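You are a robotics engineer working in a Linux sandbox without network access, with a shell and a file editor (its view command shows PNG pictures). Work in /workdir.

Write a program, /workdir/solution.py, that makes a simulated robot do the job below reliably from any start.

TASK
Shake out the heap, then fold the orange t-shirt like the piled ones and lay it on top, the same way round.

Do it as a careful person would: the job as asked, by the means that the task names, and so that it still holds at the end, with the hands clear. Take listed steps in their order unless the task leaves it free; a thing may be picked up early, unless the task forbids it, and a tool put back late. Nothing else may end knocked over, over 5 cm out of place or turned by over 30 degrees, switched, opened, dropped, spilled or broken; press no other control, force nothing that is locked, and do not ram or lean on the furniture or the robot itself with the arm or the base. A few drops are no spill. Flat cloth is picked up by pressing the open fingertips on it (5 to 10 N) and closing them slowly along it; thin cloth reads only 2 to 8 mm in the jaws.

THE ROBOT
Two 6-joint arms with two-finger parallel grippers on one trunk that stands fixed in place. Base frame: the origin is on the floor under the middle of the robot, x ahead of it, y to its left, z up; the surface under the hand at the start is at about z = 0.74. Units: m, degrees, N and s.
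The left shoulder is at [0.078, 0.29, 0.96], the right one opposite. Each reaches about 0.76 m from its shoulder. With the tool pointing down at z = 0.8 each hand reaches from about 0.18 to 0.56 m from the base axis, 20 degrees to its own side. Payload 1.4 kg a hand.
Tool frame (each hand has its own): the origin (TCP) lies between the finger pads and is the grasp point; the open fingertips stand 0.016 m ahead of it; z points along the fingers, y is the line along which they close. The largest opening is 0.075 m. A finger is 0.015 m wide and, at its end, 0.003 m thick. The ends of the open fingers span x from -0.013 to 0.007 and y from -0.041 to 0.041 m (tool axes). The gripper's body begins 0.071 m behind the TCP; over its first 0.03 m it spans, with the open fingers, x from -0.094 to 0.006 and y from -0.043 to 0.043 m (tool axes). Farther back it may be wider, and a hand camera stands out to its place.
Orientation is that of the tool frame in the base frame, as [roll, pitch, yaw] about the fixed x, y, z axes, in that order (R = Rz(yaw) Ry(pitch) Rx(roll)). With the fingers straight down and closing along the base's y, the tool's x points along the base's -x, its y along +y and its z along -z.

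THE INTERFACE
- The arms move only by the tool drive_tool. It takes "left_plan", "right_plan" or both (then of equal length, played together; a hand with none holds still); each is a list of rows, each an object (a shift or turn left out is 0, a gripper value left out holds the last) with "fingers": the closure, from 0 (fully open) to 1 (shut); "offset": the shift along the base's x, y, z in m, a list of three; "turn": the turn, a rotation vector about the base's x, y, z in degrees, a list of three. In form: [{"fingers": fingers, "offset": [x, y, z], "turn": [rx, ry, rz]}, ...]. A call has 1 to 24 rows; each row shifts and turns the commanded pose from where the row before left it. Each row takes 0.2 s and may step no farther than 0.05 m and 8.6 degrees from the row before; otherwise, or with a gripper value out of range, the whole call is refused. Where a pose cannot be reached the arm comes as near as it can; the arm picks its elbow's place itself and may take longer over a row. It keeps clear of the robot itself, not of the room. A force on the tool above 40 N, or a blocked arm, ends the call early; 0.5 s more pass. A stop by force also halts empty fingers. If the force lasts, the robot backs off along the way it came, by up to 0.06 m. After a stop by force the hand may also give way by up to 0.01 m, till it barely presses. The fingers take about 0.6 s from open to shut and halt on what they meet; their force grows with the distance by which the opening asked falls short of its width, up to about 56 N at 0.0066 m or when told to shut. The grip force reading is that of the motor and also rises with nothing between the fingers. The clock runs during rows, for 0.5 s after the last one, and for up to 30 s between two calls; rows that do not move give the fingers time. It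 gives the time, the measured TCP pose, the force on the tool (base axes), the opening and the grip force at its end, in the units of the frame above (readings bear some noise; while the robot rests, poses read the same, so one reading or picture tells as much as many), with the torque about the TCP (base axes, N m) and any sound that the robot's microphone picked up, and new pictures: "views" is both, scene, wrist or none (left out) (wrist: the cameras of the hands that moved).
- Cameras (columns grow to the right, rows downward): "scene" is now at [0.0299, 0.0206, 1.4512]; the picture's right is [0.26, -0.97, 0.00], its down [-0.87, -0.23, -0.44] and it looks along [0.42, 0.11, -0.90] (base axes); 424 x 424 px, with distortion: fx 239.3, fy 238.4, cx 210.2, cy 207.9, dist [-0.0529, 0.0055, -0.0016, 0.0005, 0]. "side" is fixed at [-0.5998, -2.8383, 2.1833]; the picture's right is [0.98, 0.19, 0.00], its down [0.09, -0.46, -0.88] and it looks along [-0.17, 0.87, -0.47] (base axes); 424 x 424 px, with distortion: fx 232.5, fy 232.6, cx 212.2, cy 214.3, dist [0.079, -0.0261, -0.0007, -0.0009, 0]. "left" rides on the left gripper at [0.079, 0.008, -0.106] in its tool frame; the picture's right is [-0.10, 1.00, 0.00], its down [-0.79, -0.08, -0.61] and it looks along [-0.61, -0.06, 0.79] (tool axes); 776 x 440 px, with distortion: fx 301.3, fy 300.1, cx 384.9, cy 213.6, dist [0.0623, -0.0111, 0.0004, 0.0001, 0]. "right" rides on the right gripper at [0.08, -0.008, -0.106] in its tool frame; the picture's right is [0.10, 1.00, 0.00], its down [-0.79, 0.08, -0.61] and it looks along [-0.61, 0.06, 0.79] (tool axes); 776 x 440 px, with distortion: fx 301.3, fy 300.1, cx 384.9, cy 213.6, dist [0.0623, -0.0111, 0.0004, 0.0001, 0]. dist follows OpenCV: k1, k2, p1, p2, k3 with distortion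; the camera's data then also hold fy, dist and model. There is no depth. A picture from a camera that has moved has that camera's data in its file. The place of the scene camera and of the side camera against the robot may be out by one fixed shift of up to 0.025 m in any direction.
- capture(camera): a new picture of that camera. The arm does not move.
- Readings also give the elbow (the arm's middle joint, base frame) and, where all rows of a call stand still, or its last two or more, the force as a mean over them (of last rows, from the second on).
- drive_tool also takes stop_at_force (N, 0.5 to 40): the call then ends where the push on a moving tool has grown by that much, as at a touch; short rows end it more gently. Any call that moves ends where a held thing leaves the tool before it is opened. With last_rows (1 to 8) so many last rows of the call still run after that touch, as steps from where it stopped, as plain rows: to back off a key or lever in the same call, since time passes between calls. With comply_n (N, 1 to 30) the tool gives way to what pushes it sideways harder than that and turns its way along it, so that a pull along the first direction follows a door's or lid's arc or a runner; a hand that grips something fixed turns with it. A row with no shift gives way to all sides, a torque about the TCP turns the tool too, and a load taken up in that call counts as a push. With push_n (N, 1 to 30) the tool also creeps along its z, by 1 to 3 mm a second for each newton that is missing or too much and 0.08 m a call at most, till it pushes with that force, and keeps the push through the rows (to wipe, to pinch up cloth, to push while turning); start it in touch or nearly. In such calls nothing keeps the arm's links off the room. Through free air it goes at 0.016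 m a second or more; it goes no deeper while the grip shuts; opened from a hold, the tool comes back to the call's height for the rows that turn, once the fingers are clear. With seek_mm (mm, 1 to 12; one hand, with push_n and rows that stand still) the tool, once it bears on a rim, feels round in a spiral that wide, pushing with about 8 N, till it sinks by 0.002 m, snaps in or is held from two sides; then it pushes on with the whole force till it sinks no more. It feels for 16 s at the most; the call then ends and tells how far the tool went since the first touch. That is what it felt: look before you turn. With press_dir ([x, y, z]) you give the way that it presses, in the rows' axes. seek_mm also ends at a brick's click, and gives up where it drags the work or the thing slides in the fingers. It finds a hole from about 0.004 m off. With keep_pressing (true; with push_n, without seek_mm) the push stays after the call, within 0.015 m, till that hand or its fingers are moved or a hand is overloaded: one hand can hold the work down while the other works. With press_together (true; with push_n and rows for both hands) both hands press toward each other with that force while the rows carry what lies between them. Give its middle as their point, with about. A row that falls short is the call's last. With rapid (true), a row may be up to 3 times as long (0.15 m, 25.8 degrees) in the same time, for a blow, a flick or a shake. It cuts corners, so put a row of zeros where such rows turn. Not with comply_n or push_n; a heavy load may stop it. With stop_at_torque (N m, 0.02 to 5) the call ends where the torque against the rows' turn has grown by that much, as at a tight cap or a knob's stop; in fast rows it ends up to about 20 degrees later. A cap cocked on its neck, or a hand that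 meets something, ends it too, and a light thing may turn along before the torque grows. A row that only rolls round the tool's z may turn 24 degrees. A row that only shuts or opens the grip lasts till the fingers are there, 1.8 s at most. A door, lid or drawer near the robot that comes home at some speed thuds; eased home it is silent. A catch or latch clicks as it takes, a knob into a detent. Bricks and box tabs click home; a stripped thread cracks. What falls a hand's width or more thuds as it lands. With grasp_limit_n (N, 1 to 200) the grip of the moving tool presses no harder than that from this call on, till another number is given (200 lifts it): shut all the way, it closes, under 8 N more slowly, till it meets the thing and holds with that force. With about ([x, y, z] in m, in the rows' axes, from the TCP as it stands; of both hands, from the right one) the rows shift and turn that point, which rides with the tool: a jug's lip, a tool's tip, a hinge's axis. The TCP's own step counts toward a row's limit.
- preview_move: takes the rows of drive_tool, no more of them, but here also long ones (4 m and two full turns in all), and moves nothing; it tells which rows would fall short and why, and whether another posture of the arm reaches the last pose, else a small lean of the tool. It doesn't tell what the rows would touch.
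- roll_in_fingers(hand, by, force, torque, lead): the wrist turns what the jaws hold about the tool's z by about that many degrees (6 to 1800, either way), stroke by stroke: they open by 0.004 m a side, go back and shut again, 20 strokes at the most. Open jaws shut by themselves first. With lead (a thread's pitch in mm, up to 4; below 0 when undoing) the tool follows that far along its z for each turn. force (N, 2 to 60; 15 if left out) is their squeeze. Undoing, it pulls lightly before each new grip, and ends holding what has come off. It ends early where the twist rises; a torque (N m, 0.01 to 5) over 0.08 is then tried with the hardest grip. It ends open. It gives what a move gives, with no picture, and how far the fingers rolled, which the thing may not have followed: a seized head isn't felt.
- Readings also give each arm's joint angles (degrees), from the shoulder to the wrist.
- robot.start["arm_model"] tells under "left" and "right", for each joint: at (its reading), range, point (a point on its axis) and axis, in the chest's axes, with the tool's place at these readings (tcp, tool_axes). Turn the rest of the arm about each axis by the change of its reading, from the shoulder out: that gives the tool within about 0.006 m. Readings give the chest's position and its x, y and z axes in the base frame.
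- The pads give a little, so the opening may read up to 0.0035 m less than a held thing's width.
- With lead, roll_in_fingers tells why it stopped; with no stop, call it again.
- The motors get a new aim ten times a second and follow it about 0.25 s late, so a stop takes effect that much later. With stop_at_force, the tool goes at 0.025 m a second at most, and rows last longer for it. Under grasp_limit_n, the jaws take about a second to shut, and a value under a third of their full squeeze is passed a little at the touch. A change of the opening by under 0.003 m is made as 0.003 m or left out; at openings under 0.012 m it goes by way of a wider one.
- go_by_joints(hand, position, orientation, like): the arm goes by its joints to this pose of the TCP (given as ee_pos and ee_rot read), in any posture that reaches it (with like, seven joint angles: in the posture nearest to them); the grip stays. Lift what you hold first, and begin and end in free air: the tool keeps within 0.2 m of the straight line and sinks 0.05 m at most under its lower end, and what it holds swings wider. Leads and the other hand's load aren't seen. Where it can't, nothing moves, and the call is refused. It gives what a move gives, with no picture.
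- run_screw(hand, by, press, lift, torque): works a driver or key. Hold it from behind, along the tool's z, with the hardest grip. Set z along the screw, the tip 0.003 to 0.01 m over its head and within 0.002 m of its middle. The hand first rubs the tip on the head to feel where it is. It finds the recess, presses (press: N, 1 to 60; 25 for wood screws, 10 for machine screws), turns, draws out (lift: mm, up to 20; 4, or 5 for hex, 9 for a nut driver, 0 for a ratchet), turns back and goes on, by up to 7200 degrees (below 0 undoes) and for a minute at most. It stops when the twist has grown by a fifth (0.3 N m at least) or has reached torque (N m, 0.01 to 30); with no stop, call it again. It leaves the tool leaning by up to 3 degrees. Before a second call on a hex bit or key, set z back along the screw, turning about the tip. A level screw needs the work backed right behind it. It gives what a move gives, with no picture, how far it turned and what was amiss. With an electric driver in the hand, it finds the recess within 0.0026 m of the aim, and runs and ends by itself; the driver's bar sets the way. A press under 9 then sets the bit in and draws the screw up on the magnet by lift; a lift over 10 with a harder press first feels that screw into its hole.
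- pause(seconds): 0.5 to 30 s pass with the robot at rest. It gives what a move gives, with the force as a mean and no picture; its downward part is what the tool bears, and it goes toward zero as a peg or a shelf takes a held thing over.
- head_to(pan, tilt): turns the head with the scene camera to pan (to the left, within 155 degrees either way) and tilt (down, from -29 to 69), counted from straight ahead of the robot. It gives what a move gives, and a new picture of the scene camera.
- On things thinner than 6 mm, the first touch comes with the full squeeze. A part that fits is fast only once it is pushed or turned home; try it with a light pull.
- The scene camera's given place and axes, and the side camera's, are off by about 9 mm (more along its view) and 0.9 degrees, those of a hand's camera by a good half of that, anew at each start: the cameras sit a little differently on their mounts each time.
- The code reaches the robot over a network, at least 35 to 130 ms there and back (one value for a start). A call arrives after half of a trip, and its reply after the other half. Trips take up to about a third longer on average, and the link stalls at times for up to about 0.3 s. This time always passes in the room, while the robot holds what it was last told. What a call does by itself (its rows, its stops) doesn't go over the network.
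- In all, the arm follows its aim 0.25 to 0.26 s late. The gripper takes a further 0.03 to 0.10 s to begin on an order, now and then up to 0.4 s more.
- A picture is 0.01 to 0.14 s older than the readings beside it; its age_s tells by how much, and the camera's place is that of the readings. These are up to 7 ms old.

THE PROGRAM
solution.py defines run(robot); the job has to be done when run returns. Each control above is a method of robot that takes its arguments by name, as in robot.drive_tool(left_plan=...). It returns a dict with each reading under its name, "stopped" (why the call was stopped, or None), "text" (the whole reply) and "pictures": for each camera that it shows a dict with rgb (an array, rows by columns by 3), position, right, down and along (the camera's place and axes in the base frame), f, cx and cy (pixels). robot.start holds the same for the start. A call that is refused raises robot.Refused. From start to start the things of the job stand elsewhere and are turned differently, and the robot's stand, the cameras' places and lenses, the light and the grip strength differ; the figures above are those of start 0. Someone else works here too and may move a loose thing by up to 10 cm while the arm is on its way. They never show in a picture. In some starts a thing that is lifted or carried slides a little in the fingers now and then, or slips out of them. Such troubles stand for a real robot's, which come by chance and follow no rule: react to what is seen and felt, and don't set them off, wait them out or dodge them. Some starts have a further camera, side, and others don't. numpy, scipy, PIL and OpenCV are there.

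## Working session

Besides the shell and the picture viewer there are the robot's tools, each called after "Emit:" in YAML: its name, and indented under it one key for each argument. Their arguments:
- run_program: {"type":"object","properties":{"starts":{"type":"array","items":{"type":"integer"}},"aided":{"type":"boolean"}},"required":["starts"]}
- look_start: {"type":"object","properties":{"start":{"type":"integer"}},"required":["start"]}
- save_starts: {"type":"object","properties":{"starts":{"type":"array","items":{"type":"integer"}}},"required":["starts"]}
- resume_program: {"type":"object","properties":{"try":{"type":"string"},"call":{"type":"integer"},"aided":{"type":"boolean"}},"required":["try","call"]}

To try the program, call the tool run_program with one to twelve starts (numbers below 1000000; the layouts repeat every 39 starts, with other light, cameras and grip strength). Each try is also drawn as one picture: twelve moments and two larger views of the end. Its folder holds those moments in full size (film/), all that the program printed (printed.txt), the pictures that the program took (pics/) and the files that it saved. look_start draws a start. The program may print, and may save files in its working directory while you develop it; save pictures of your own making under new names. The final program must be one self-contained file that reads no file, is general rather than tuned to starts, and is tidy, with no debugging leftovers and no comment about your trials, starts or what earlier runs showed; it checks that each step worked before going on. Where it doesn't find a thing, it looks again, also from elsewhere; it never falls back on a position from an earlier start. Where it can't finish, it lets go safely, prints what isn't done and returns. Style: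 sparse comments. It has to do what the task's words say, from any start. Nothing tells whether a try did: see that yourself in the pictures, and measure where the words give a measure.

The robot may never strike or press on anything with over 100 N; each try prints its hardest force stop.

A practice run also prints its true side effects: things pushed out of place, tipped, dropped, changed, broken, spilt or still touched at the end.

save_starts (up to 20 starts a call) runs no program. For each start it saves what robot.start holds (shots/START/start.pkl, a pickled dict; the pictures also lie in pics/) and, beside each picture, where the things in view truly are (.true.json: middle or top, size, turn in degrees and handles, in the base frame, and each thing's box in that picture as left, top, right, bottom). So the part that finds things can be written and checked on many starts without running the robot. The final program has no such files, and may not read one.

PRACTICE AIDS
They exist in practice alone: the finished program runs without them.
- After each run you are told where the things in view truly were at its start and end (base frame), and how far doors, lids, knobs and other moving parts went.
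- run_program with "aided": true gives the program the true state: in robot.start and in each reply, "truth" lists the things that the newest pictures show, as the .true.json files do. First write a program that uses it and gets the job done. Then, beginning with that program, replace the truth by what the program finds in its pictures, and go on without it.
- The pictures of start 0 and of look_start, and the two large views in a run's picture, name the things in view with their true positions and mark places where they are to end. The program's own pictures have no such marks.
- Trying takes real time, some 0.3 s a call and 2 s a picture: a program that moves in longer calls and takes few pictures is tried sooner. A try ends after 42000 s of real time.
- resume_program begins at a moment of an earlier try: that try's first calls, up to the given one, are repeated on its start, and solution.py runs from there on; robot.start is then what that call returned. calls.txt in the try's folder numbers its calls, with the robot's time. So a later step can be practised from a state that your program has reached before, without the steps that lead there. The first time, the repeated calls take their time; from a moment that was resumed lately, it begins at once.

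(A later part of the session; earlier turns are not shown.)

```bash
cd /workdir && cat dev/lib2.py; for f in e10 e11 e12 e13 dry; do echo "=== $f"; cat dev/$f.py; done
```

```text
import os, time, pickle
import numpy as np, cv2
from scipy.spatial.transform import Rotation as Rot
HANDS=('left','right'); SIDE={'left':1,'right':-1}
DOWN=np.diag([-1.,1,-1]); UP=np.array([0,0,1.]); TABLE=.74; TIP=.016
STIFF=np.array([80,78,80,15,12,12.])
LOG=open('log.txt','w')
def log(*a): print(*a,file=LOG,flush=True)
def V(*a): return np.array(a,float)
def rv(v): return cv2.Rodrigues(np.radians(np.asarray(v,float)))[0]
def rvec(R): return np.degrees(cv2.Rodrigues(R)[0].ravel())
def unit(deg): return np.array([np.cos(np.radians(deg)),np.sin(np.radians(deg)),0])
def bearing(v): return np.degrees(np.arctan2(v[1],v[0]))
def facing(head,lean=0,tilt=0):
    return rv([0,0,head])@rv([tilt,0,0])@rv([0,-lean,0])@DOWN
def at(p,z): return np.array([p[0],p[1],z])
def blend(a,b,s): return a[0]+(b[0]-a[0])*s, rv(rvec(b[1]@a[1].T)*s)@a[1]
BODY=(.175,.865)
LINKS=(.264,.2522,.0739,.1825); KINK=13.75
LOW=V(-84,30,-83,-70,-112); HIGH=V(114,165,83,70,112)
BALLS=V(.05,.04,.04,.04,.045,.035,.04,.035,.04,.05,.03,.025)
def dot(a,b): return (a*b).sum(-1,keepdims=True)
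def posture(h,tip,R):
    x,z=R[...,0],R[...,2]; base=V(.06,.3*SIDE[h],.96)
    W=tip-LINKS[3]*z-.044*x
    out=(W-base)*V(1,1,0); out/=np.sqrt(dot(out,out)); across=np.cross(UP,out)
    d=z-across*dot(z,across); d/=np.sqrt(dot(d,d)); n=np.cross(d,across)
    S=base+.02*out; J=W-LINKS[2]*d; D=np.sqrt(dot(J-S,J-S))
    pitch=lambda v: np.arctan2(dot(v,out),v[...,2:])
    a=pitch(J-S)-np.arccos(np.clip((LINKS[0]**2+D*D-LINKS[1]**2)/(2*LINKS[0]*D),-1,1))
    E=S+LINKS[0]*(out*np.sin(a)+UP*np.cos(a)); f=pitch(J-E)%(2*np.pi)
    q=np.degrees(np.concatenate([a,f-a,pitch(d)%(2*np.pi)-f,np.arcsin(dot(z,across)),np.arctan2(dot(np.cross(-n,x),z),dot(-n,x))],-1))+V(0,KINK,-KINK,0,0)
    slack=np.minimum(q-LOW,HIGH-q).min(-1)-1e3*np.maximum(D[...,0]-LINKS[0]-LINKS[1],0)
    balls=np.stack([E+(J-E)*t for t in (0,.25,.5,.75,1)]+[W+.04*n,W+.07*n,W+.035*z,tip-.13*z-.044*x,tip-.11*z-.05*x,tip-.05*z,tip-.122*z+.08*x],-2)
    return slack,balls,([base,S,E,J,W,W],[UP,across,across,across,n,z]),q
def pressing(h,pose,n):
    P,A=map(np.array,posture(h,*pose)[2]); Jv=np.cross(A,pose[0]-P)
    dq=Jv@(-n*UP)/STIFF
    return pose[0]+dq@Jv,rv(np.degrees(dq@A))@pose[1]
def gaps(a,b):
    return (np.linalg.norm(a[:,None,:,None]-b[None,:,None],axis=-1)-BALLS[:,None]-BALLS).min((2,3))
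def clearance(st): return gaps(*[posture(h,*st[h][:2])[1][None] for h in HANDS])[0,0]
def turns(axis,degs): return Rot.from_rotvec(np.outer(degs,axis),degrees=True).as_matrix()
GRID=np.array([(a,b,c) for a in range(-40,41,5) for b in range(-45,46,9) for c in range(-30,31,10)],float)
def options(h,p,R,level,pile=None):
    g=GRID[GRID[:,1]==0] if level else GRID
    Rs=turns(UP,g[:,2])@R@turns([0,-1,0],g[:,0])@turns([1,0,0],g[:,1])
    slack,balls=posture(h,p,Rs)[:2]
    parts=balls[:,[-4,-3,-1]]
    ground=TABLE+.005 if pile is None else np.where(np.linalg.norm(parts[...,:2]-pile[:2],axis=-1)<.14,.81,TABLE+.015)
    low=(parts[...,2]-BALLS[[-4,-3,-1]]-ground).min(1)
    trunk=np.hypot(np.maximum(balls[:,5:,0]-BODY[0],0),np.maximum(balls[:,5:,2]-BODY[1],0))-BALLS[5:]
    low=np.minimum(low,trunk.min(1))
    cost=g**2@V(1,1,4 if level else 2)+1e3*np.maximum(-slack,0)+1e6*np.maximum(-low,0)
    keep=np.argsort(cost)[:150]
    return cost[keep],Rs[keep],balls[keep]
def arrange(way,level=False,room=.04,pile=None):
    opts={h:options(h,*w,level,pile) for h,w in way.items()}
    if len(way)==1: return {h:(way[h][0],o[1][0]) for h,o in opts.items()}
    l,r=opts['left'],opts['right']
    total=l[0][:,None]+r[0]+2e5*np.maximum(room-gaps(l[2],r[2]),0)
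    i,j=np.unravel_index(total.argmin(),total.shape)
    return {'left':(way['left'][0],l[1][i]),'right':(way['right'][0],r[1][j])}
class Bot:
    def __init__(s,robot):
        s.robot=robot; s.r=robot.start; s.t0=time.time()
        s.cmd={h:s.pose(h) for h in HANDS}
        s.floor={h:TABLE+.002 for h in HANDS}
    def pose(s,h):
        R=Rot.from_euler('xyz',s.r[h+'_ee_rot'],degrees=True).as_matrix()
        return np.array(s.r[h+'_ee_pos'])+TIP*R[:,2],R
    def log(s,tag='',hands=HANDS,x=''):
        r=s.r
        log('%-8s t=%.1f real=%.0f'%(tag,r['time'],time.time()-s.t0),x,r['stopped'] or '')
        for h in hands:
            p,R=s.pose(h); cp,cR=s.cmd[h]
            log('    ',h[0],p.round(3),'z',R[:,2].round(2),'err',((p-cp)*1000).round(0),rvec(R@cR.T).round(0),'F',r.get(h+'_mean force',r[h+'_force']),'gap',r[h+'_finger_gap'],r[h+'_grip_force'])
        if r['stopped']: print(tag,r['stopped'][:150])
    def play(s,steps,views=None,tag='',**k):
        cl=min(clearance({**s.cmd,**st}) for st in steps[::2]+steps[-1:])
        for i in range(0,len(steps),24):
            plans={}
            for st in steps[i:i+24]:
                for h,w in st.items():
                    p0,R0=s.cmd[h]; p,R=w[:2]
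                    row={'offset':(p-TIP*R[:,2]-p0+TIP*R0[:,2]).tolist(),'turn':rvec(R@R0.T).tolist()}
                    if len(w)>2 and w[2] is not None: row['fingers']=float(w[2])
                    plans.setdefault(h+'_plan',[]).append(row); s.cmd[h]=(p,R)
            if views and i+24>=len(steps): k['views']=views
            s.r=s.robot.drive_tool(**plans,**k)
            bad=s.r['stopped'] or 'short' in s.r['text']
            if bad: t=[l for l in s.r['text'].split('\n') if 'short' in l or 'stop' in l]; log(t); print(tag,str(t)[:300]); break
        for h in steps[0]:
            e=min(posture(h,*st[h][:2])[0] for st in steps)
            if e<-3: log('  !! unreachable',h,round(e,3)); print(tag,'unreachable',h,round(e,3))
        s.log(tag,list(steps[0]),'clear %.3f'%cl)
        if bad:
            for h in steps[0]: s.cmd[h]=s.pose(h)
        return not bad
    def route(s,*ways,speed=.2,rate=40,fingers=None,start=None):
        keys=[dict(start or {h:s.cmd[h] for h in ways[0]})]+list(ways)
        cost=[max(max(np.linalg.norm(b[h][0]-a[h][0])/speed,np.linalg.norm(rvec(b[h][1]@a[h][1].T))/rate,1e-6) for h in b) for a,b in zip(keys,keys[1:])]
        T=np.r_[0,np.cumsum(cost)]; n=max(1,int(np.ceil(T[-1]/.2))); out=[]
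        for t in np.linspace(0,T[-1],n+1)[1:]:
            i=min(np.searchsorted(T,t)-1,len(cost)-1)
            out.append({h:(*blend(keys[i][h],keys[i+1][h],(t-T[i])/cost[i]),fingers) for h in keys[i+1]})
        return out
    def go(s,*ways,views=None,tag="go",hold=0,fit=True,pile=None,**k):
        st=s.route(*[arrange(w,pile=pile) if fit else w for w in ways],**k); return s.play(st+st[-1:]*hold,views,tag)
    def pinch(s,tg,opening=.045,force=6,views=None,rows=6,shift=None):
        f0=1-opening/.075
        s.go({h:(at(p,s.floor[h]+.035),R) for h,(p,R) in tg.items()},fingers=f0,tag='over',fit=False)
        z={h:s.floor[h] for h in tg}
        for k in range(4):
            aim={h:pressing(h,(at(p,z[h]),R),force) for h,(p,R) in tg.items()}
            s.go(aim,speed=.07,hold=2,tag='press',fit=False)
            F={h:s.r.get(h+'_mean force',s.r[h+'_force'])[2] for h in tg}
            if all(force-1.5<f<force+8 for f in F.values()): break
            for h in tg:
                if not force-1.5<F[h]<force+8: z[h]=s.pose(h)[0][2]-(.002 if F[h]<force else 0)
        fs=list(np.linspace(f0,.8,rows)[1:])+[1,None]
        shift=shift or {h:V(0,0,0) for h in tg}
        s.play([{h:(aim[h][0]+UP*15e-4*(i%2)+shift[h]*min(1,(i+1)/rows),aim[h][1],f) for h in tg} for i,f in enumerate(fs)],views,'close')
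        return {h:(at(p+shift[h],s.pose(h)[0][2]),R) for h,(p,R) in tg.items()}
    def truth(s):
        for t in s.r.get('truth',[]):
            if 'orange' in t['name']:
                log('   truth',{k:v for k,v in t.items() if k not in('name','corners')}); return t
    def park(s,views='scene',hands=HANDS):
        s.go({h:(np.array([.27,.40*SIDE[h],.93]),facing(0,10)) for h in hands},speed=.24,views=views,tag='park')
START=int(os.getcwd().split('start')[-1].split('_')[0]) if 'start' in os.getcwd() else 0
def frame(T):
    c=np.array(T['own_corners']); n=np.array(T['neck'])
    hem=c[:2].mean(0); ang=bearing(n-hem); ax=unit(ang); lf=unit(ang+90)
    return ang,(lambda u,v: hem+lf*u+ax*v)
def pile(b):
    t=[t for t in b.r['truth'] if 'teal' in t['name']][0]
    return V(*t['centre']),t['yaw']+90
=== e10
def mid(c,A,half,beta=0,tw=0):
    Q=rv([0,0,A])@rv([0,-beta,0])
    return {'left':(c+unit(A+90)*half,Q@facing(-90+tw,15)),'right':(c-unit(A+90)*half,Q@facing(90,20))}
def J1(b,ang,P,m,A,half,v):
    tg=arrange(mid(at(P(0,v),.745),ang,half),True)
    b.go({h:(at(q,.85)+unit(ang+90)*SIDE[h]*.03,R) for h,(q,R) in tg.items()},speed=.24)
    g=b.pinch(tg); half+=.006; c=P(0,v); ax=unit(A)
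    b.go({h:(q+UP*.08,R) for h,(q,R) in g.items()},mid(at(c,.96),ang,half),speed=.18,tag='lift'); b.truth()
    hi=arrange(mid(at(c,1.0),ang,half)); lo={h:(p-UP*.045,R) for h,(p,R) in hi.items()}
    b.play([hi,lo]*3+[lo]*2,views='scene',tag='shake',rapid=True); b.truth()
    e=m+ax*.14
    b.go(*[mid(at(c+(e-c)*t,.955),ang+(A-ang)*t,half,10*t,25*t) for t in (.25,.5,.75,1)],speed=.2,rate=40,hold=1,views='scene',tag='turn'); b.truth()
    b.go(*[mid(at(m+ax*d,z),A,half,be,25) for d,z,be in ((.09,.90,10),(.02,.85,15),(-.04,.79,25),(-.075,.757,30))],speed=.13,views='scene',tag='lay'); b.truth()
    b.play([{h:(*b.cmd[h],.65) for h in HANDS}],tag='open')
    b.go({h:(p-R[:,2]*.03,R) for h,(p,R) in b.cmd.items()},{h:(p-R[:,2]*.03+UP*.07,R) for h,(p,R) in b.cmd.items()},speed=.12,tag='up')
    b.park(); T=b.truth()
    return m+ax*.085 if 'DRY' in globals() else V(*T['neck'])
def line(c,A,tl,tr,ll,lr,d=.066):
    return {'left':(c-unit(A)*d,facing(A,ll,-tl)),'right':(c+unit(A)*d,facing(A,lr,tr))}
def J2(b,neck,A,pc,pa,turn,end):
    c=neck-unit(A)*.088+unit(A+90)*.077
    tg=arrange(line(at(c,.745),A,0,0,35,-25,.062),True)
    b.go({h:(at(q,.85)-unit(A)*SIDE[h]*.03,R) for h,(q,R) in tg.items()},speed=.24)
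    g=b.pinch(tg,views='both')
    top=.806; lf=unit(pa+90); pc=pc-unit(pa)*.002
    b.go({h:(q+UP*.08-unit(A+90)*.01,R) for h,(q,R) in g.items()},line(at(c-unit(A+90)*.06,.95),A,0,0,35,-20),line(at(c-unit(A+90)*.1,1.07),A,10,10,40,-15),speed=.18,views='both',tag='lift'); b.truth()
    c=c-unit(A+90)*.1; e=pc+lf*.13
    b.go(*[line(at(c+(e-c)*t,1.09),A+(pa-A)*t,10+50*t,10,40-15*t,-15+35*t) for t in (.2,.4,.6,.8,1)],speed=.18,hold=1,views='both',tag='turn'); b.truth()
    def w(u,z,tl,lr): return line(at(pc+lf*u,top+z),pa,tl,10,25,lr)
    b.go(w(.03,.26,60,20),w(max(-.03,turn),.19,60,20),w(turn,.13,60,15),speed=.13,views='both',tag='lay1',pile=pc); b.truth()
    k=end-turn
    b.go(w(turn+k*.4,.115,55,10),w(turn+k*.75,.07,50,5),w(end,.015,45,5),speed=.11,views='both',tag='lay2',pile=pc); b.truth()
    b.play([{h:(*b.cmd[h],.65) for h in HANDS}],tag='open')
    out={h:(p-R[:,2]*.04,R) for h,(p,R) in b.cmd.items()}
    b.go(out,{h:(p+UP*.07-R[:,2]*.02,R) for h,(p,R) in out.items()},speed=.1,tag='out')
    b.go({'left':(V(.3,.2,.95),facing(-40,20)),'right':(at(pc,.97),facing(pa,15))},views='wrist')
    b.go({'right':(V(.2,-.58,.98),facing(-40,0))},views='scene'); b.truth()
def run(robot):
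    b=Bot(robot); ang,P=frame(b.truth()); pc,pa=pile(b)
    b.r=robot.head_to(pan=-10,tilt=62)
    k=START//39; A=-70
    x0=min(P(.134,0)[0],P(-.134,0)[0])
    m=V(max(.39,x0+.15),max(.02,pc[1]+.28),0)
    neck=J1(b,ang,P,m,A,*[(.11,.172),(.10,.172),(.118,.172)][k])
    J2(b,neck,A,pc,pa,*[(-.07,.058),(-.05,.058),(-.035,.058)][k])
=== e11
def mid(c,A,half,beta=0,tw=0):
    Q=rv([0,0,A])@rv([0,-beta,0])
    return {'left':(c+unit(A+90)*half,Q@facing(-90+tw,15)),'right':(c-unit(A+90)*half,Q@facing(90,20))}
def release(b):
    b.play([{h:(*b.cmd[h],.6) for h in HANDS}],tag='open')
    b.go({h:(p-R[:,2]*.03,R) for h,(p,R) in b.cmd.items()},{h:(p-R[:,2]*.03+UP*.07,R) for h,(p,R) in b.cmd.items()},speed=.12,tag='up')
    b.park(); return b.truth()
def J1(b,ang,P,m,A,half,v):
    tg=arrange(mid(at(P(0,v),.745),ang,half),True)
    b.go({h:(at(q,.85)+unit(ang+90)*SIDE[h]*.03,R) for h,(q,R) in tg.items()},speed=.24)
    g=b.pinch(tg); c=P(0,v); ax=unit(A)
    b.go({h:(q+UP*.08,R) for h,(q,R) in g.items()},mid(at(c,.96),ang,half),speed=.18,tag='lift'); b.truth()
    e=m+ax*.13
    b.go(*[mid(at(c+(e-c)*t,.955),ang+(A-ang)*t,half,10*t,25*t) for t in (.25,.5,.75,1)],speed=.2,rate=40,hold=1,views='scene',tag='turn'); b.truth()
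    b.go(*[mid(at(m+ax*d,z),A,half,be,25) for d,z,be in ((.10,.89,10),(.0,.865,15),(-.06,.81,25),(-.09,.757,30))],speed=.13,views='scene',tag='lay'); b.truth()
    return release(b)
def pair(c,A,half,ll=20,lr=20):
    return {'left':(c+unit(A+90)*half,facing(A,ll)),'right':(c-unit(A+90)*half,facing(A,lr))}
def S1(b,ang,P,m,A,half,v):
    lf=unit(ang+90); c=P(0,v); ax=unit(A)
    tg={h:(p+SIDE[h]*lf*.015,R) for h,(p,R) in arrange(pair(at(c,.745),ang,half-.015,25,25),True).items()}
    b.go({h:(at(q,.85)+lf*SIDE[h]*.02,R) for h,(q,R) in tg.items()},speed=.24)
    g=b.pinch(tg,shift={h:-SIDE[h]*lf*.015 for h in HANDS},views='wrist'); half-=.017
    c1=P(0,v-.1)
    b.go({h:(q+UP*.08,R) for h,(q,R) in g.items()},pair(at(c1,1.0),ang,half,25,25),pair(at(c1,1.12),ang,half,30,30),speed=.2,tag='lift'); b.truth()
    hi=arrange(pair(at(c1,1.14),ang,half,30,30)); lo={h:(p-UP*.045,R) for h,(p,R) in hi.items()}
    b.play([hi,lo]*3+[lo]*2,views='scene',tag='shake',rapid=True); b.truth()
    h0=.085; e=m+ax*(h0+.02); H=TABLE+v
    b.go(*[pair(at(c1+(e-c1)*t,H+.035),ang+(A-ang)*t,half,30+10*t,30-30*t) for t in (.25,.5,.75,1)],speed=.2,rate=40,hold=1,views='scene',tag='turn'); b.truth()
    def w(d,z): return pair(at(m+ax*(h0+d),z),A,half,35,-5)
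    b.go(w(-.03,H-.03),w(-.085,H-.045),w(-.175,TABLE+.17),speed=.14,views='scene',tag='lay1'); b.truth()
    b.go(w(-.15,TABLE+.13),w(-.08,TABLE+.09),w(-.34+v,TABLE+.022),speed=.12,views='scene',tag='lay2'); b.truth()
    return release(b)
def probe(b):
    b.go({'left':(V(.25,.55,1.0),facing(30,10)),'right':(V(.36,-.1,.92),facing(0,10))})
    out=[]
    for y in (-.2,-.08,0,.08):
        for z in (.76,.85,1.0):
            for R in (facing(0,0),facing(-70,-20),facing(-70,25),facing(45,20),facing(20,40),facing(90,0)):
                p0,R0=b.cmd['right']; p=V(.36,y,z)
                rows=[{'offset':(p-TIP*R[:,2]-p0+TIP*R0[:,2]).tolist(),'turn':rvec(R@R0.T).tolist()}]+[{'offset':[-.015,0,0]}]*20
                t=b.robot.preview_move(right_plan=rows)['text']; out.append((p,R,t))
    pickle.dump(out,open('probe.pkl','wb'))
def run(robot):
    b=Bot(robot); ang,P=frame(b.truth()); pc,pa=pile(b)
    b.r=robot.head_to(pan=-5,tilt=62)
    k=START//39; A=-65
    if k==3: return probe(b)
    m=V(.42,max(.03,pc[1]+.29),0)
    if k==2: J1(b,ang,P,m,A,.11,.175)
    else: S1(b,ang,P,m,A,*[(.085,.312),(.105,.30)][k])
=== e12
def mid(c,A,half,beta=0,tw=0):
    Q=rv([0,0,A])@rv([0,-beta,0])
    return {'left':(c+unit(A+90)*half,Q@facing(-90+tw,15)),'right':(c-unit(A+90)*half,Q@facing(90,20))}
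def release(b):
    b.play([{h:(*b.cmd[h],.6) for h in HANDS}],tag='open')
    b.go({h:(p-R[:,2]*.03,R) for h,(p,R) in b.cmd.items()},{h:(p-R[:,2]*.03+UP*.07,R) for h,(p,R) in b.cmd.items()},speed=.12,tag='up')
    b.park(); return b.truth()
def J1(b,ang,P,m,A,half,v):
    tg=arrange(mid(at(P(0,v),.745),ang,half),True)
    b.go({h:(at(q,.85)+unit(ang+90)*SIDE[h]*.03,R) for h,(q,R) in tg.items()},speed=.24)
    g=b.pinch(tg); c=P(0,v); ax=unit(A)
    b.go({h:(q+UP*.08,R) for h,(q,R) in g.items()},mid(at(c,.96),ang,half),speed=.18,tag='lift'); b.truth()
    e=m+ax*.13
    b.go(*[mid(at(c+(e-c)*t,.955),ang+(A-ang)*t,half,10*t,25*t) for t in (.25,.5,.75,1)],speed=.2,rate=40,hold=1,views='scene',tag='turn'); b.truth()
    b.go(*[mid(at(m+ax*d,z),A,half,be,25) for d,z,be in ((.10,.89,10),(.0,.865,15),(-.06,.81,25),(-.09,.757,30))],speed=.13,views='scene',tag='lay'); b.truth()
    return release(b)
def pair(c,A,half,ll=20,lr=20):
    return {'left':(c+unit(A+90)*half,facing(A,ll)),'right':(c-unit(A+90)*half,facing(A,lr))}

def Hem(b,ang,P,hem,A,half,v):
    lf=unit(ang+90); c=P(0,v); ax=unit(A)
    tg={h:(p+SIDE[h]*lf*.015,R) for h,(p,R) in arrange(pair(at(c,.745),ang,half-.015,10,10),True).items()}
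    b.go({h:(at(q,.85)+lf*SIDE[h]*.02,R) for h,(q,R) in tg.items()},speed=.24)
    g=b.pinch(tg,shift={h:-SIDE[h]*lf*.015 for h in HANDS},views='wrist'); half-=.017
    c1=P(0,v+.15); e=hem+ax*.345
    b.go({h:(q+UP*.08+unit(ang)*.01,R) for h,(q,R) in g.items()},pair(at(c1,1.0),ang,half,30,30),pair(at(e,1.14),A,half,45,45),speed=.2,tag='lift'); b.truth()
    hi=arrange(pair(at(e,1.16),A,half,45,45)); lo={h:(p-UP*.045,R) for h,(p,R) in hi.items()}
    b.play([hi,lo]*3+[lo]*2,views='scene',tag='shake',rapid=True); b.truth()
    def w(d,z,l): return pair(at(hem+ax*d,TABLE+z),A,half,l,l)
    b.go(w(.35,.33,45),w(.31,.285,40),w(.23,.24,30),w(.12,.14,20),w(v,.02,10),speed=.15,views='scene',tag='lay'); b.truth()
    return release(b)
def run(robot):
    b=Bot(robot); ang,P=frame(b.truth()); pc,pa=pile(b)
    b.r=robot.head_to(pan=-5,tilt=62)
    k=START//39; A=-65
    T=Hem(b,ang,P,at(P(0,0),0),ang,*[(.11,.03),(.115,.025),(.10,.03)][k])
    ang,P=frame(T)
    m=V(.42,max(.03,pc[1]+.29),0)
    J1(b,ang,P,m,A,.11,[.175,.19,.205][k])
    b.go({'right':(at(m+unit(A)*.12,.80),facing(A+180,20))},views='wrist')
=== e13
def mid(c,A,half,beta=0,tw=0):
    Q=rv([0,0,A])@rv([0,-beta,0])
    return {'left':(c+unit(A+90)*half,Q@facing(-90+tw,15)),'right':(c-unit(A+90)*half,Q@facing(90,20))}
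def release(b):
    b.play([{h:(*b.cmd[h],.6) for h in HANDS}],tag='open')
    b.go({h:(p-R[:,2]*.03,R) for h,(p,R) in b.cmd.items()},{h:(p-R[:,2]*.03+UP*.07,R) for h,(p,R) in b.cmd.items()},speed=.12,tag='up')
    b.park(); return b.truth()
def J1(b,ang,P,m,A,half,v):
    tg=arrange(mid(at(P(0,v),.745),ang,half),True)
    b.go({h:(at(q,.85)+unit(ang+90)*SIDE[h]*.03,R) for h,(q,R) in tg.items()},speed=.24)
    g=b.pinch(tg); c=P(0,v); ax=unit(A)
    b.go({h:(q+UP*.08,R) for h,(q,R) in g.items()},mid(at(c,.96),ang,half),speed=.18,tag='lift'); b.truth()
    e=m+ax*.13
    b.go(*[mid(at(c+(e-c)*t,.955),ang+(A-ang)*t,half,10*t,25*t) for t in (.25,.5,.75,1)],speed=.2,rate=40,hold=1,views='scene',tag='turn'); b.truth()
    b.go(*[mid(at(m+ax*d,z),A,half,be,25) for d,z,be in ((.10,.89,10),(.0,.865,15),(-.06,.81,25),(-.09,.757,30))],speed=.13,views='scene',tag='lay'); b.truth()
    return release(b)
def pair(c,A,half,ll=20,lr=20):
    return {'left':(c+unit(A+90)*half,facing(A,ll)),'right':(c-unit(A+90)*half,facing(A,lr))}


def line(c,A,tl,tr,ll,lr,d=.066):
    return {'left':(c-unit(A)*d,facing(A,ll,-tl)),'right':(c+unit(A)*d,facing(A,lr,tr))}
DATA=[]
def keep(b,tag):
    DATA.append((tag,{k:v for k,v in b.r.items()}))
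def visit(b,tag,way,press=False,level=True,pc=None):
    tg=arrange(way,level,pile=pc)
    b.go({h:(p+UP*.08,R) for h,(p,R) in tg.items()},speed=.24,fit=True)
    b.go({h:(p+UP*.035,R) for h,(p,R) in tg.items()},fingers=.4,fit=False,hold=1,views='wrist'); keep(b,tag)
    if press:
        b.go({h:pressing(h,(at(p,.742),R),6) for h,(p,R) in tg.items()},speed=.07,hold=2,fit=False,views='wrist'); keep(b,tag+'p')
    b.go({h:(p+UP*.08,R) for h,(p,R) in tg.items()},speed=.2,fit=False)
def run(robot):
    b=Bot(robot); ang,P=frame(b.truth()); pc,pa=pile(b); keep(b,'start')
    b.r=robot.head_to(pan=-8,tilt=62)
    b.go({'left':(V(.25,.5,.95),facing(0,10)),'right':(V(.2,-.58,.98),facing(-40,0))},speed=.24,views='scene'); keep(b,'scene')
    b.go({'left':(at(P(0,.19),.96),facing(ang,-25)),'right':(at(pc,.93),facing(pa,-20))},speed=.24,views='wrist',hold=1); keep(b,'high')
    b.go({'left':(at(P(0,.20),.79),facing(ang,-10)),'right':(at(pc,.83),facing(pa,-10))},speed=.24,views='wrist',hold=1); keep(b,'low')
    b.go({'left':(at(P(0.1,.1),.88),facing(ang,0)),'right':(at(pc,.92),facing(pa,0))},speed=.24)
    visit(b,'hem',pair(at(P(0,.03),.745),ang,.11,10,10))
    visit(b,'mid',mid(at(P(0,.175),.745),ang,.11),True)
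    visit(b,'line',line(at(P(-.03,.23),.745),-65,0,0,35,-25,.062),True)
    c=at(P(-.03,.23),.95); e=at(pc+unit(pa+90)*.06,.95)
    b.go(*[line(c+(e-c)*t,-65+(pa+65)*t,10+40*t,10,40-15*t,-15+25*t) for t in (.25,.5,.75,1)],speed=.2)
    visit(b,'lay',line(at(e,.805),pa,45,10,25,5),level=False,pc=pc)
    pickle.dump(DATA,open('data.pkl','wb'))
=== dry
import sys,os,pickle,json,numpy as np
from scipy.spatial.transform import Rotation as Rot
class Fake:
    class Refused(Exception): pass
    def __init__(s,n):
        s.start=pickle.load(open(f'/workdir/shots/{n%39}/start.pkl','rb'))
        s.start['truth']=json.load(open(f'/workdir/shots/{n%39}/pics/000_scene.true.json'))['things']
        s.r=dict(s.start,stopped=None,text='')
        s.p={h:np.array(s.r[h+'_ee_pos']) for h in('left','right')}
        s.R={h:Rot.from_euler('xyz',s.r[h+'_ee_rot'],degrees=True) for h in s.p}
    def drive_tool(s,left_plan=None,right_plan=None,rapid=False,**k):
        s.r=dict(s.r)
        for h,pl in(('left',left_plan),('right',right_plan)):
            for row in pl or []:
                m=3 if rapid else 1
                if np.linalg.norm(row['offset'])>.05*m or np.linalg.norm(row['turn'])>8.6*m: print('REFUSED',row)
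                s.p[h]=s.p[h]+row['offset']; s.R[h]=Rot.from_rotvec(row['turn'],degrees=True)*s.R[h]
                if 'fingers' in row: s.r[h+'_finger_gap']=round(max(.004,.075*(1-row['fingers'])),4)
            p=s.p[h].copy(); p[2]=max(p[2],.743-.016*s.R[h].as_matrix()[2,2])
            s.r[h+'_ee_pos']=p.tolist(); s.r[h+'_ee_rot']=s.R[h].as_euler('xyz',degrees=True).tolist(); s.r[h+'_force']=[0,0,7]
        s.r['time']+=.5+.2*len(left_plan or right_plan)
        return s.r
    def head_to(s,**k): return s.r
    def capture(s,**k): return s.r
    def pause(s,**k): return s.r
    def preview_move(s,**k): return {'text':'every row is in reach'}
for n in map(int,sys.argv[1:]):
    d=f'/tmp/dry_start{n}'; os.makedirs(d,exist_ok=True); os.chdir(d)
    g={'DRY':True}; exec(open('/workdir/solution.py').read(),g); print('--',n); g['run'](Fake(n))
    L=[l.split() for l in open('log.txt') if 'clear' in l]
    print('   min clear',min((float(l[l.index('clear')+1]),l[0]) for l in L),'t',L[-1][1])
```

```bash
cd /workdir && cat dev/tops.py dev/cl.py dev/seq.py dev/vis.py; ls runs; ls runs/014_start4 runs/014_start4/pics; cat shots/0/pics/000_scene.true.json | head -80
```

```text
import sys,glob,cv2,numpy as np
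sys.path.insert(0,'/workdir/dev'); from vis import *
# tops.py x0 x1 y0 y1 z cols files
x=tuple(map(float,sys.argv[1:3]));y=tuple(map(float,sys.argv[3:5]));z=float(sys.argv[5]);cols=int(sys.argv[6]);s=.001
ims=[]
for f in sys.argv[7:]:
    i=grid(top(load(f),z,x,y,s),x,y,s); cv2.putText(i,f.split('/')[-3][4:]+' '+f.split('/')[-1][:3],(40,i.shape[0]-5),0,.45,(0,255,255),1); ims.append(i)
while len(ims)%cols: ims.append(ims[0]*0)
cv2.imwrite('/workdir/m.png',np.vstack([np.hstack(ims[i:i+cols]) for i in range(0,len(ims),cols)])[:,:,::-1])
import sys,glob,cv2,numpy as np
# cl.py dirs : end views, cropped from film + last wrist pics
rows=[]
for d in sys.argv[1:]:
    r=[]
    f=sorted(glob.glob(d+'/pics/*_right.png'))[-1]; r.append(cv2.resize(cv2.imread(f),(582,330)))
    f=sorted(glob.glob(d+'/pics/*_left.png'))[-1]; r.append(cv2.resize(cv2.imread(f),(582,330)))
    f=sorted(glob.glob(d+'/pics/*_scene.png'))[-1]; r.append(cv2.resize(cv2.imread(f)[130:290,220:380],(330,330),interpolation=cv2.INTER_CUBIC))
    rows.append(np.hstack(r))
cv2.imwrite('/workdir/m.png',np.vstack(rows))
import sys,glob,cv2,numpy as np
# seq.py cam idx,idx,.. x0,y0,x1,y1 scale dirs
cam=sys.argv[1]; idx=eval(sys.argv[2]+','); x0,y0,x1,y1=eval(sys.argv[3]); sc=float(sys.argv[4]); rows=[]
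for d in sys.argv[5:]:
    fs=sorted(glob.glob(d+f'/pics/*_{cam}.png')); r=[]
    for i in idx:
        f=fs[max(min(i,len(fs)-1),-len(fs))]; im=cv2.resize(cv2.imread(f)[y0:y1,x0:x1],None,fx=sc,fy=sc,interpolation=cv2.INTER_CUBIC if sc>1 else cv2.INTER_AREA)
        cv2.putText(im,d.split('start')[-1]+':'+f.split('/')[-1][:3],(2,12),0,.4,(0,255,255),1); r.append(im)
    rows.append(np.hstack(r))
cv2.imwrite('/workdir/m.png',np.vstack(rows))
import numpy as np, cv2, json
def load(p):
    c=json.load(open(p[:-4]+'.json')); c={k:(np.array(v) if isinstance(v,list) else v) for k,v in c.items()}
    c['rgb']=cv2.imread(p)[:,:,::-1].copy(); return c
def project(c,P):
    d=np.asarray(P,float)-c['position']; z=d@c['along']; x=d@c['right']/z; y=d@c['down']/z
    k1,k2,p1,p2,k3=c['dist']; r=x*x+y*y; g=1+k1*r+k2*r*r
    u=c['f']*(x*g+2*p1*x*y+p2*(r+2*x*x))+c['cx']; v=c['fy']*(y*g+p1*(r+2*y*y)+2*p2*x*y)+c['cy']
    bad=(z<=0)|(r>3.2)
    return np.stack([np.where(bad,-9,u),np.where(bad,-9,v)],-1)
def top(c,z=.743,x=(.12,.75),y=(-.6,.45),s=.001):
    X,Y=np.meshgrid(np.arange(x[1],x[0],-s),np.arange(y[1],y[0],-s),indexing='ij')
    uv=project(c,np.stack([X,Y,np.full_like(X,z)],-1)).astype(np.float32)
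    return cv2.remap(c['rgb'],uv[...,0],uv[...,1],cv2.INTER_CUBIC)
def grid(im,x,y,s):
    im=im.copy()
    for v in np.arange(np.ceil(x[0]*20)/20,x[1],.05):
        r=int(round((x[1]-v)/s)); im[r:r+1,::4]=255; cv2.putText(im,'%.2f'%v,(2,r-2),0,.35,(255,255,0),1)
    for v in np.arange(np.ceil(y[0]*20)/20,y[1],.05):
        r=int(round((y[1]-v)/s)); im[::4,r:r+1]=255; cv2.putText(im,'%.2f'%v,(r+2,10),0,.35,(255,255,0),1)
    return im
if __name__=='__main__':
    import sys
    x=(.12,.72);y=(-.55,.4);s=.001
    ims=[grid(top(load(f),.745,x,y,s),x,y,s) for f in sys.argv[1:]]
    if len(ims)%2 and len(ims)>1: ims.append(ims[0]*0)
    out=ims[0] if len(ims)==1 else np.vstack([np.hstack(ims[i:i+2]) for i in range(0,len(ims),2)])
    cv2.imwrite('/workdir/m.png',out[:,:,::-1])
002_start1
003_start0
004_start0
005_start0
006_start0
006_start1
006_start17
006_start5
007_start0
008_start0
008_start39
008_start78
009_start0
009_start39
009_start78
010_start0
010_start1
011_start0
011_start117
011_start39
011_start78
012_start0
012_start117
012_start39
012_start78
013_start0
013_start39
013_start4
013_start43
013_start78
013_start82
014_start19
014_start4
014_start43
014_start58
014_start82
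014_start97
015_start136
015_start19
015_start44
015_start5
015_start58
015_start83
015_start97
016_start19
016_start44
016_start5
016_start58
016_start83
016_start97
017_start10
017_start15
017_start19
017_start3
017_start4
017_start5
017_start7
017_start9
runs/014_start4:
calls.txt
film
film.png
log.txt
pics
printed.txt
solution.py

runs/014_start4/pics:
000_left.json
000_left.png
000_right.json
000_right.png
000_scene.json
000_scene.png
000_side.json
000_side.png
001_scene.json
001_scene.png
008_scene.json
008_scene.png
009_scene.json
009_scene.png
010_scene.json
010_scene.png
013_scene.json
013_scene.png
018_left.json
018_left.png
018_right.json
018_right.png
018_scene.json
018_scene.png
019_left.json
019_left.png
019_right.json
019_right.png
019_scene.json
019_scene.png
020_left.json
020_left.png
020_right.json
020_right.png
020_scene.json
020_scene.png
021_left.json
021_left.png
021_right.json
021_right.png
021_scene.json
021_scene.png
022_left.json
022_left.png
022_right.json
022_right.png
022_scene.json
022_scene.png
025_left.json
025_left.png
025_right.json
025_right.png
027_scene.json
027_scene.png
{"time_s": 0.0, "things": [{"name": "orange baby t-shirt", "centre": [0.484, 0.076, 0.742], "corners": [[0.283, 0.18, 0.742], [0.325, -0.085, 0.744], [0.602, -0.117, 0.743], [0.538, 0.296, 0.743]], "top_z": 0.749, "own_corners": [[0.283, 0.18, 0.742], [0.325, -0.085, 0.744], [0.602, -0.117, 0.743], [0.538, 0.296, 0.743]], "lies_open": 1.0, "neck": [0.643, 0.1, 0.742], "box": [181, 140, 299, 232]}, {"name": "folded teal t-shirt", "centre": [0.426, -0.403, 0.794], "size": [0.163, 0.178, 0.02], "yaw": -96.0, "tilt": 0, "foot_top_z": [0.784, 0.804], "box": [365, 194, 419, 255]}, {"name": "folded blue t-shirt", "centre": [0.429, -0.406, 0.774], "size": [0.163, 0.178, 0.02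], "yaw": -96.0, "tilt": 0, "foot_top_z": [0.762, 0.786], "box": [361, 208, 408, 256]}, {"name": "folded cream t-shirt", "centre": [0.426, -0.41, 0.754], "size": [0.163, 0.178, 0.02], "yaw": -97.0, "tilt": 0, "foot_top_z": [0.742, 0.766], "box": [357, 236, 404, 260]}, {"name": "clothes tray", "centre": [0.428, -0.403, 0.746], "size": [0.23, 0.26, 0.012], "yaw": -96.0, "tilt": 0, "foot_top_z": [0.74, 0.752], "box": [338, 189, 419, 280]}]}
```

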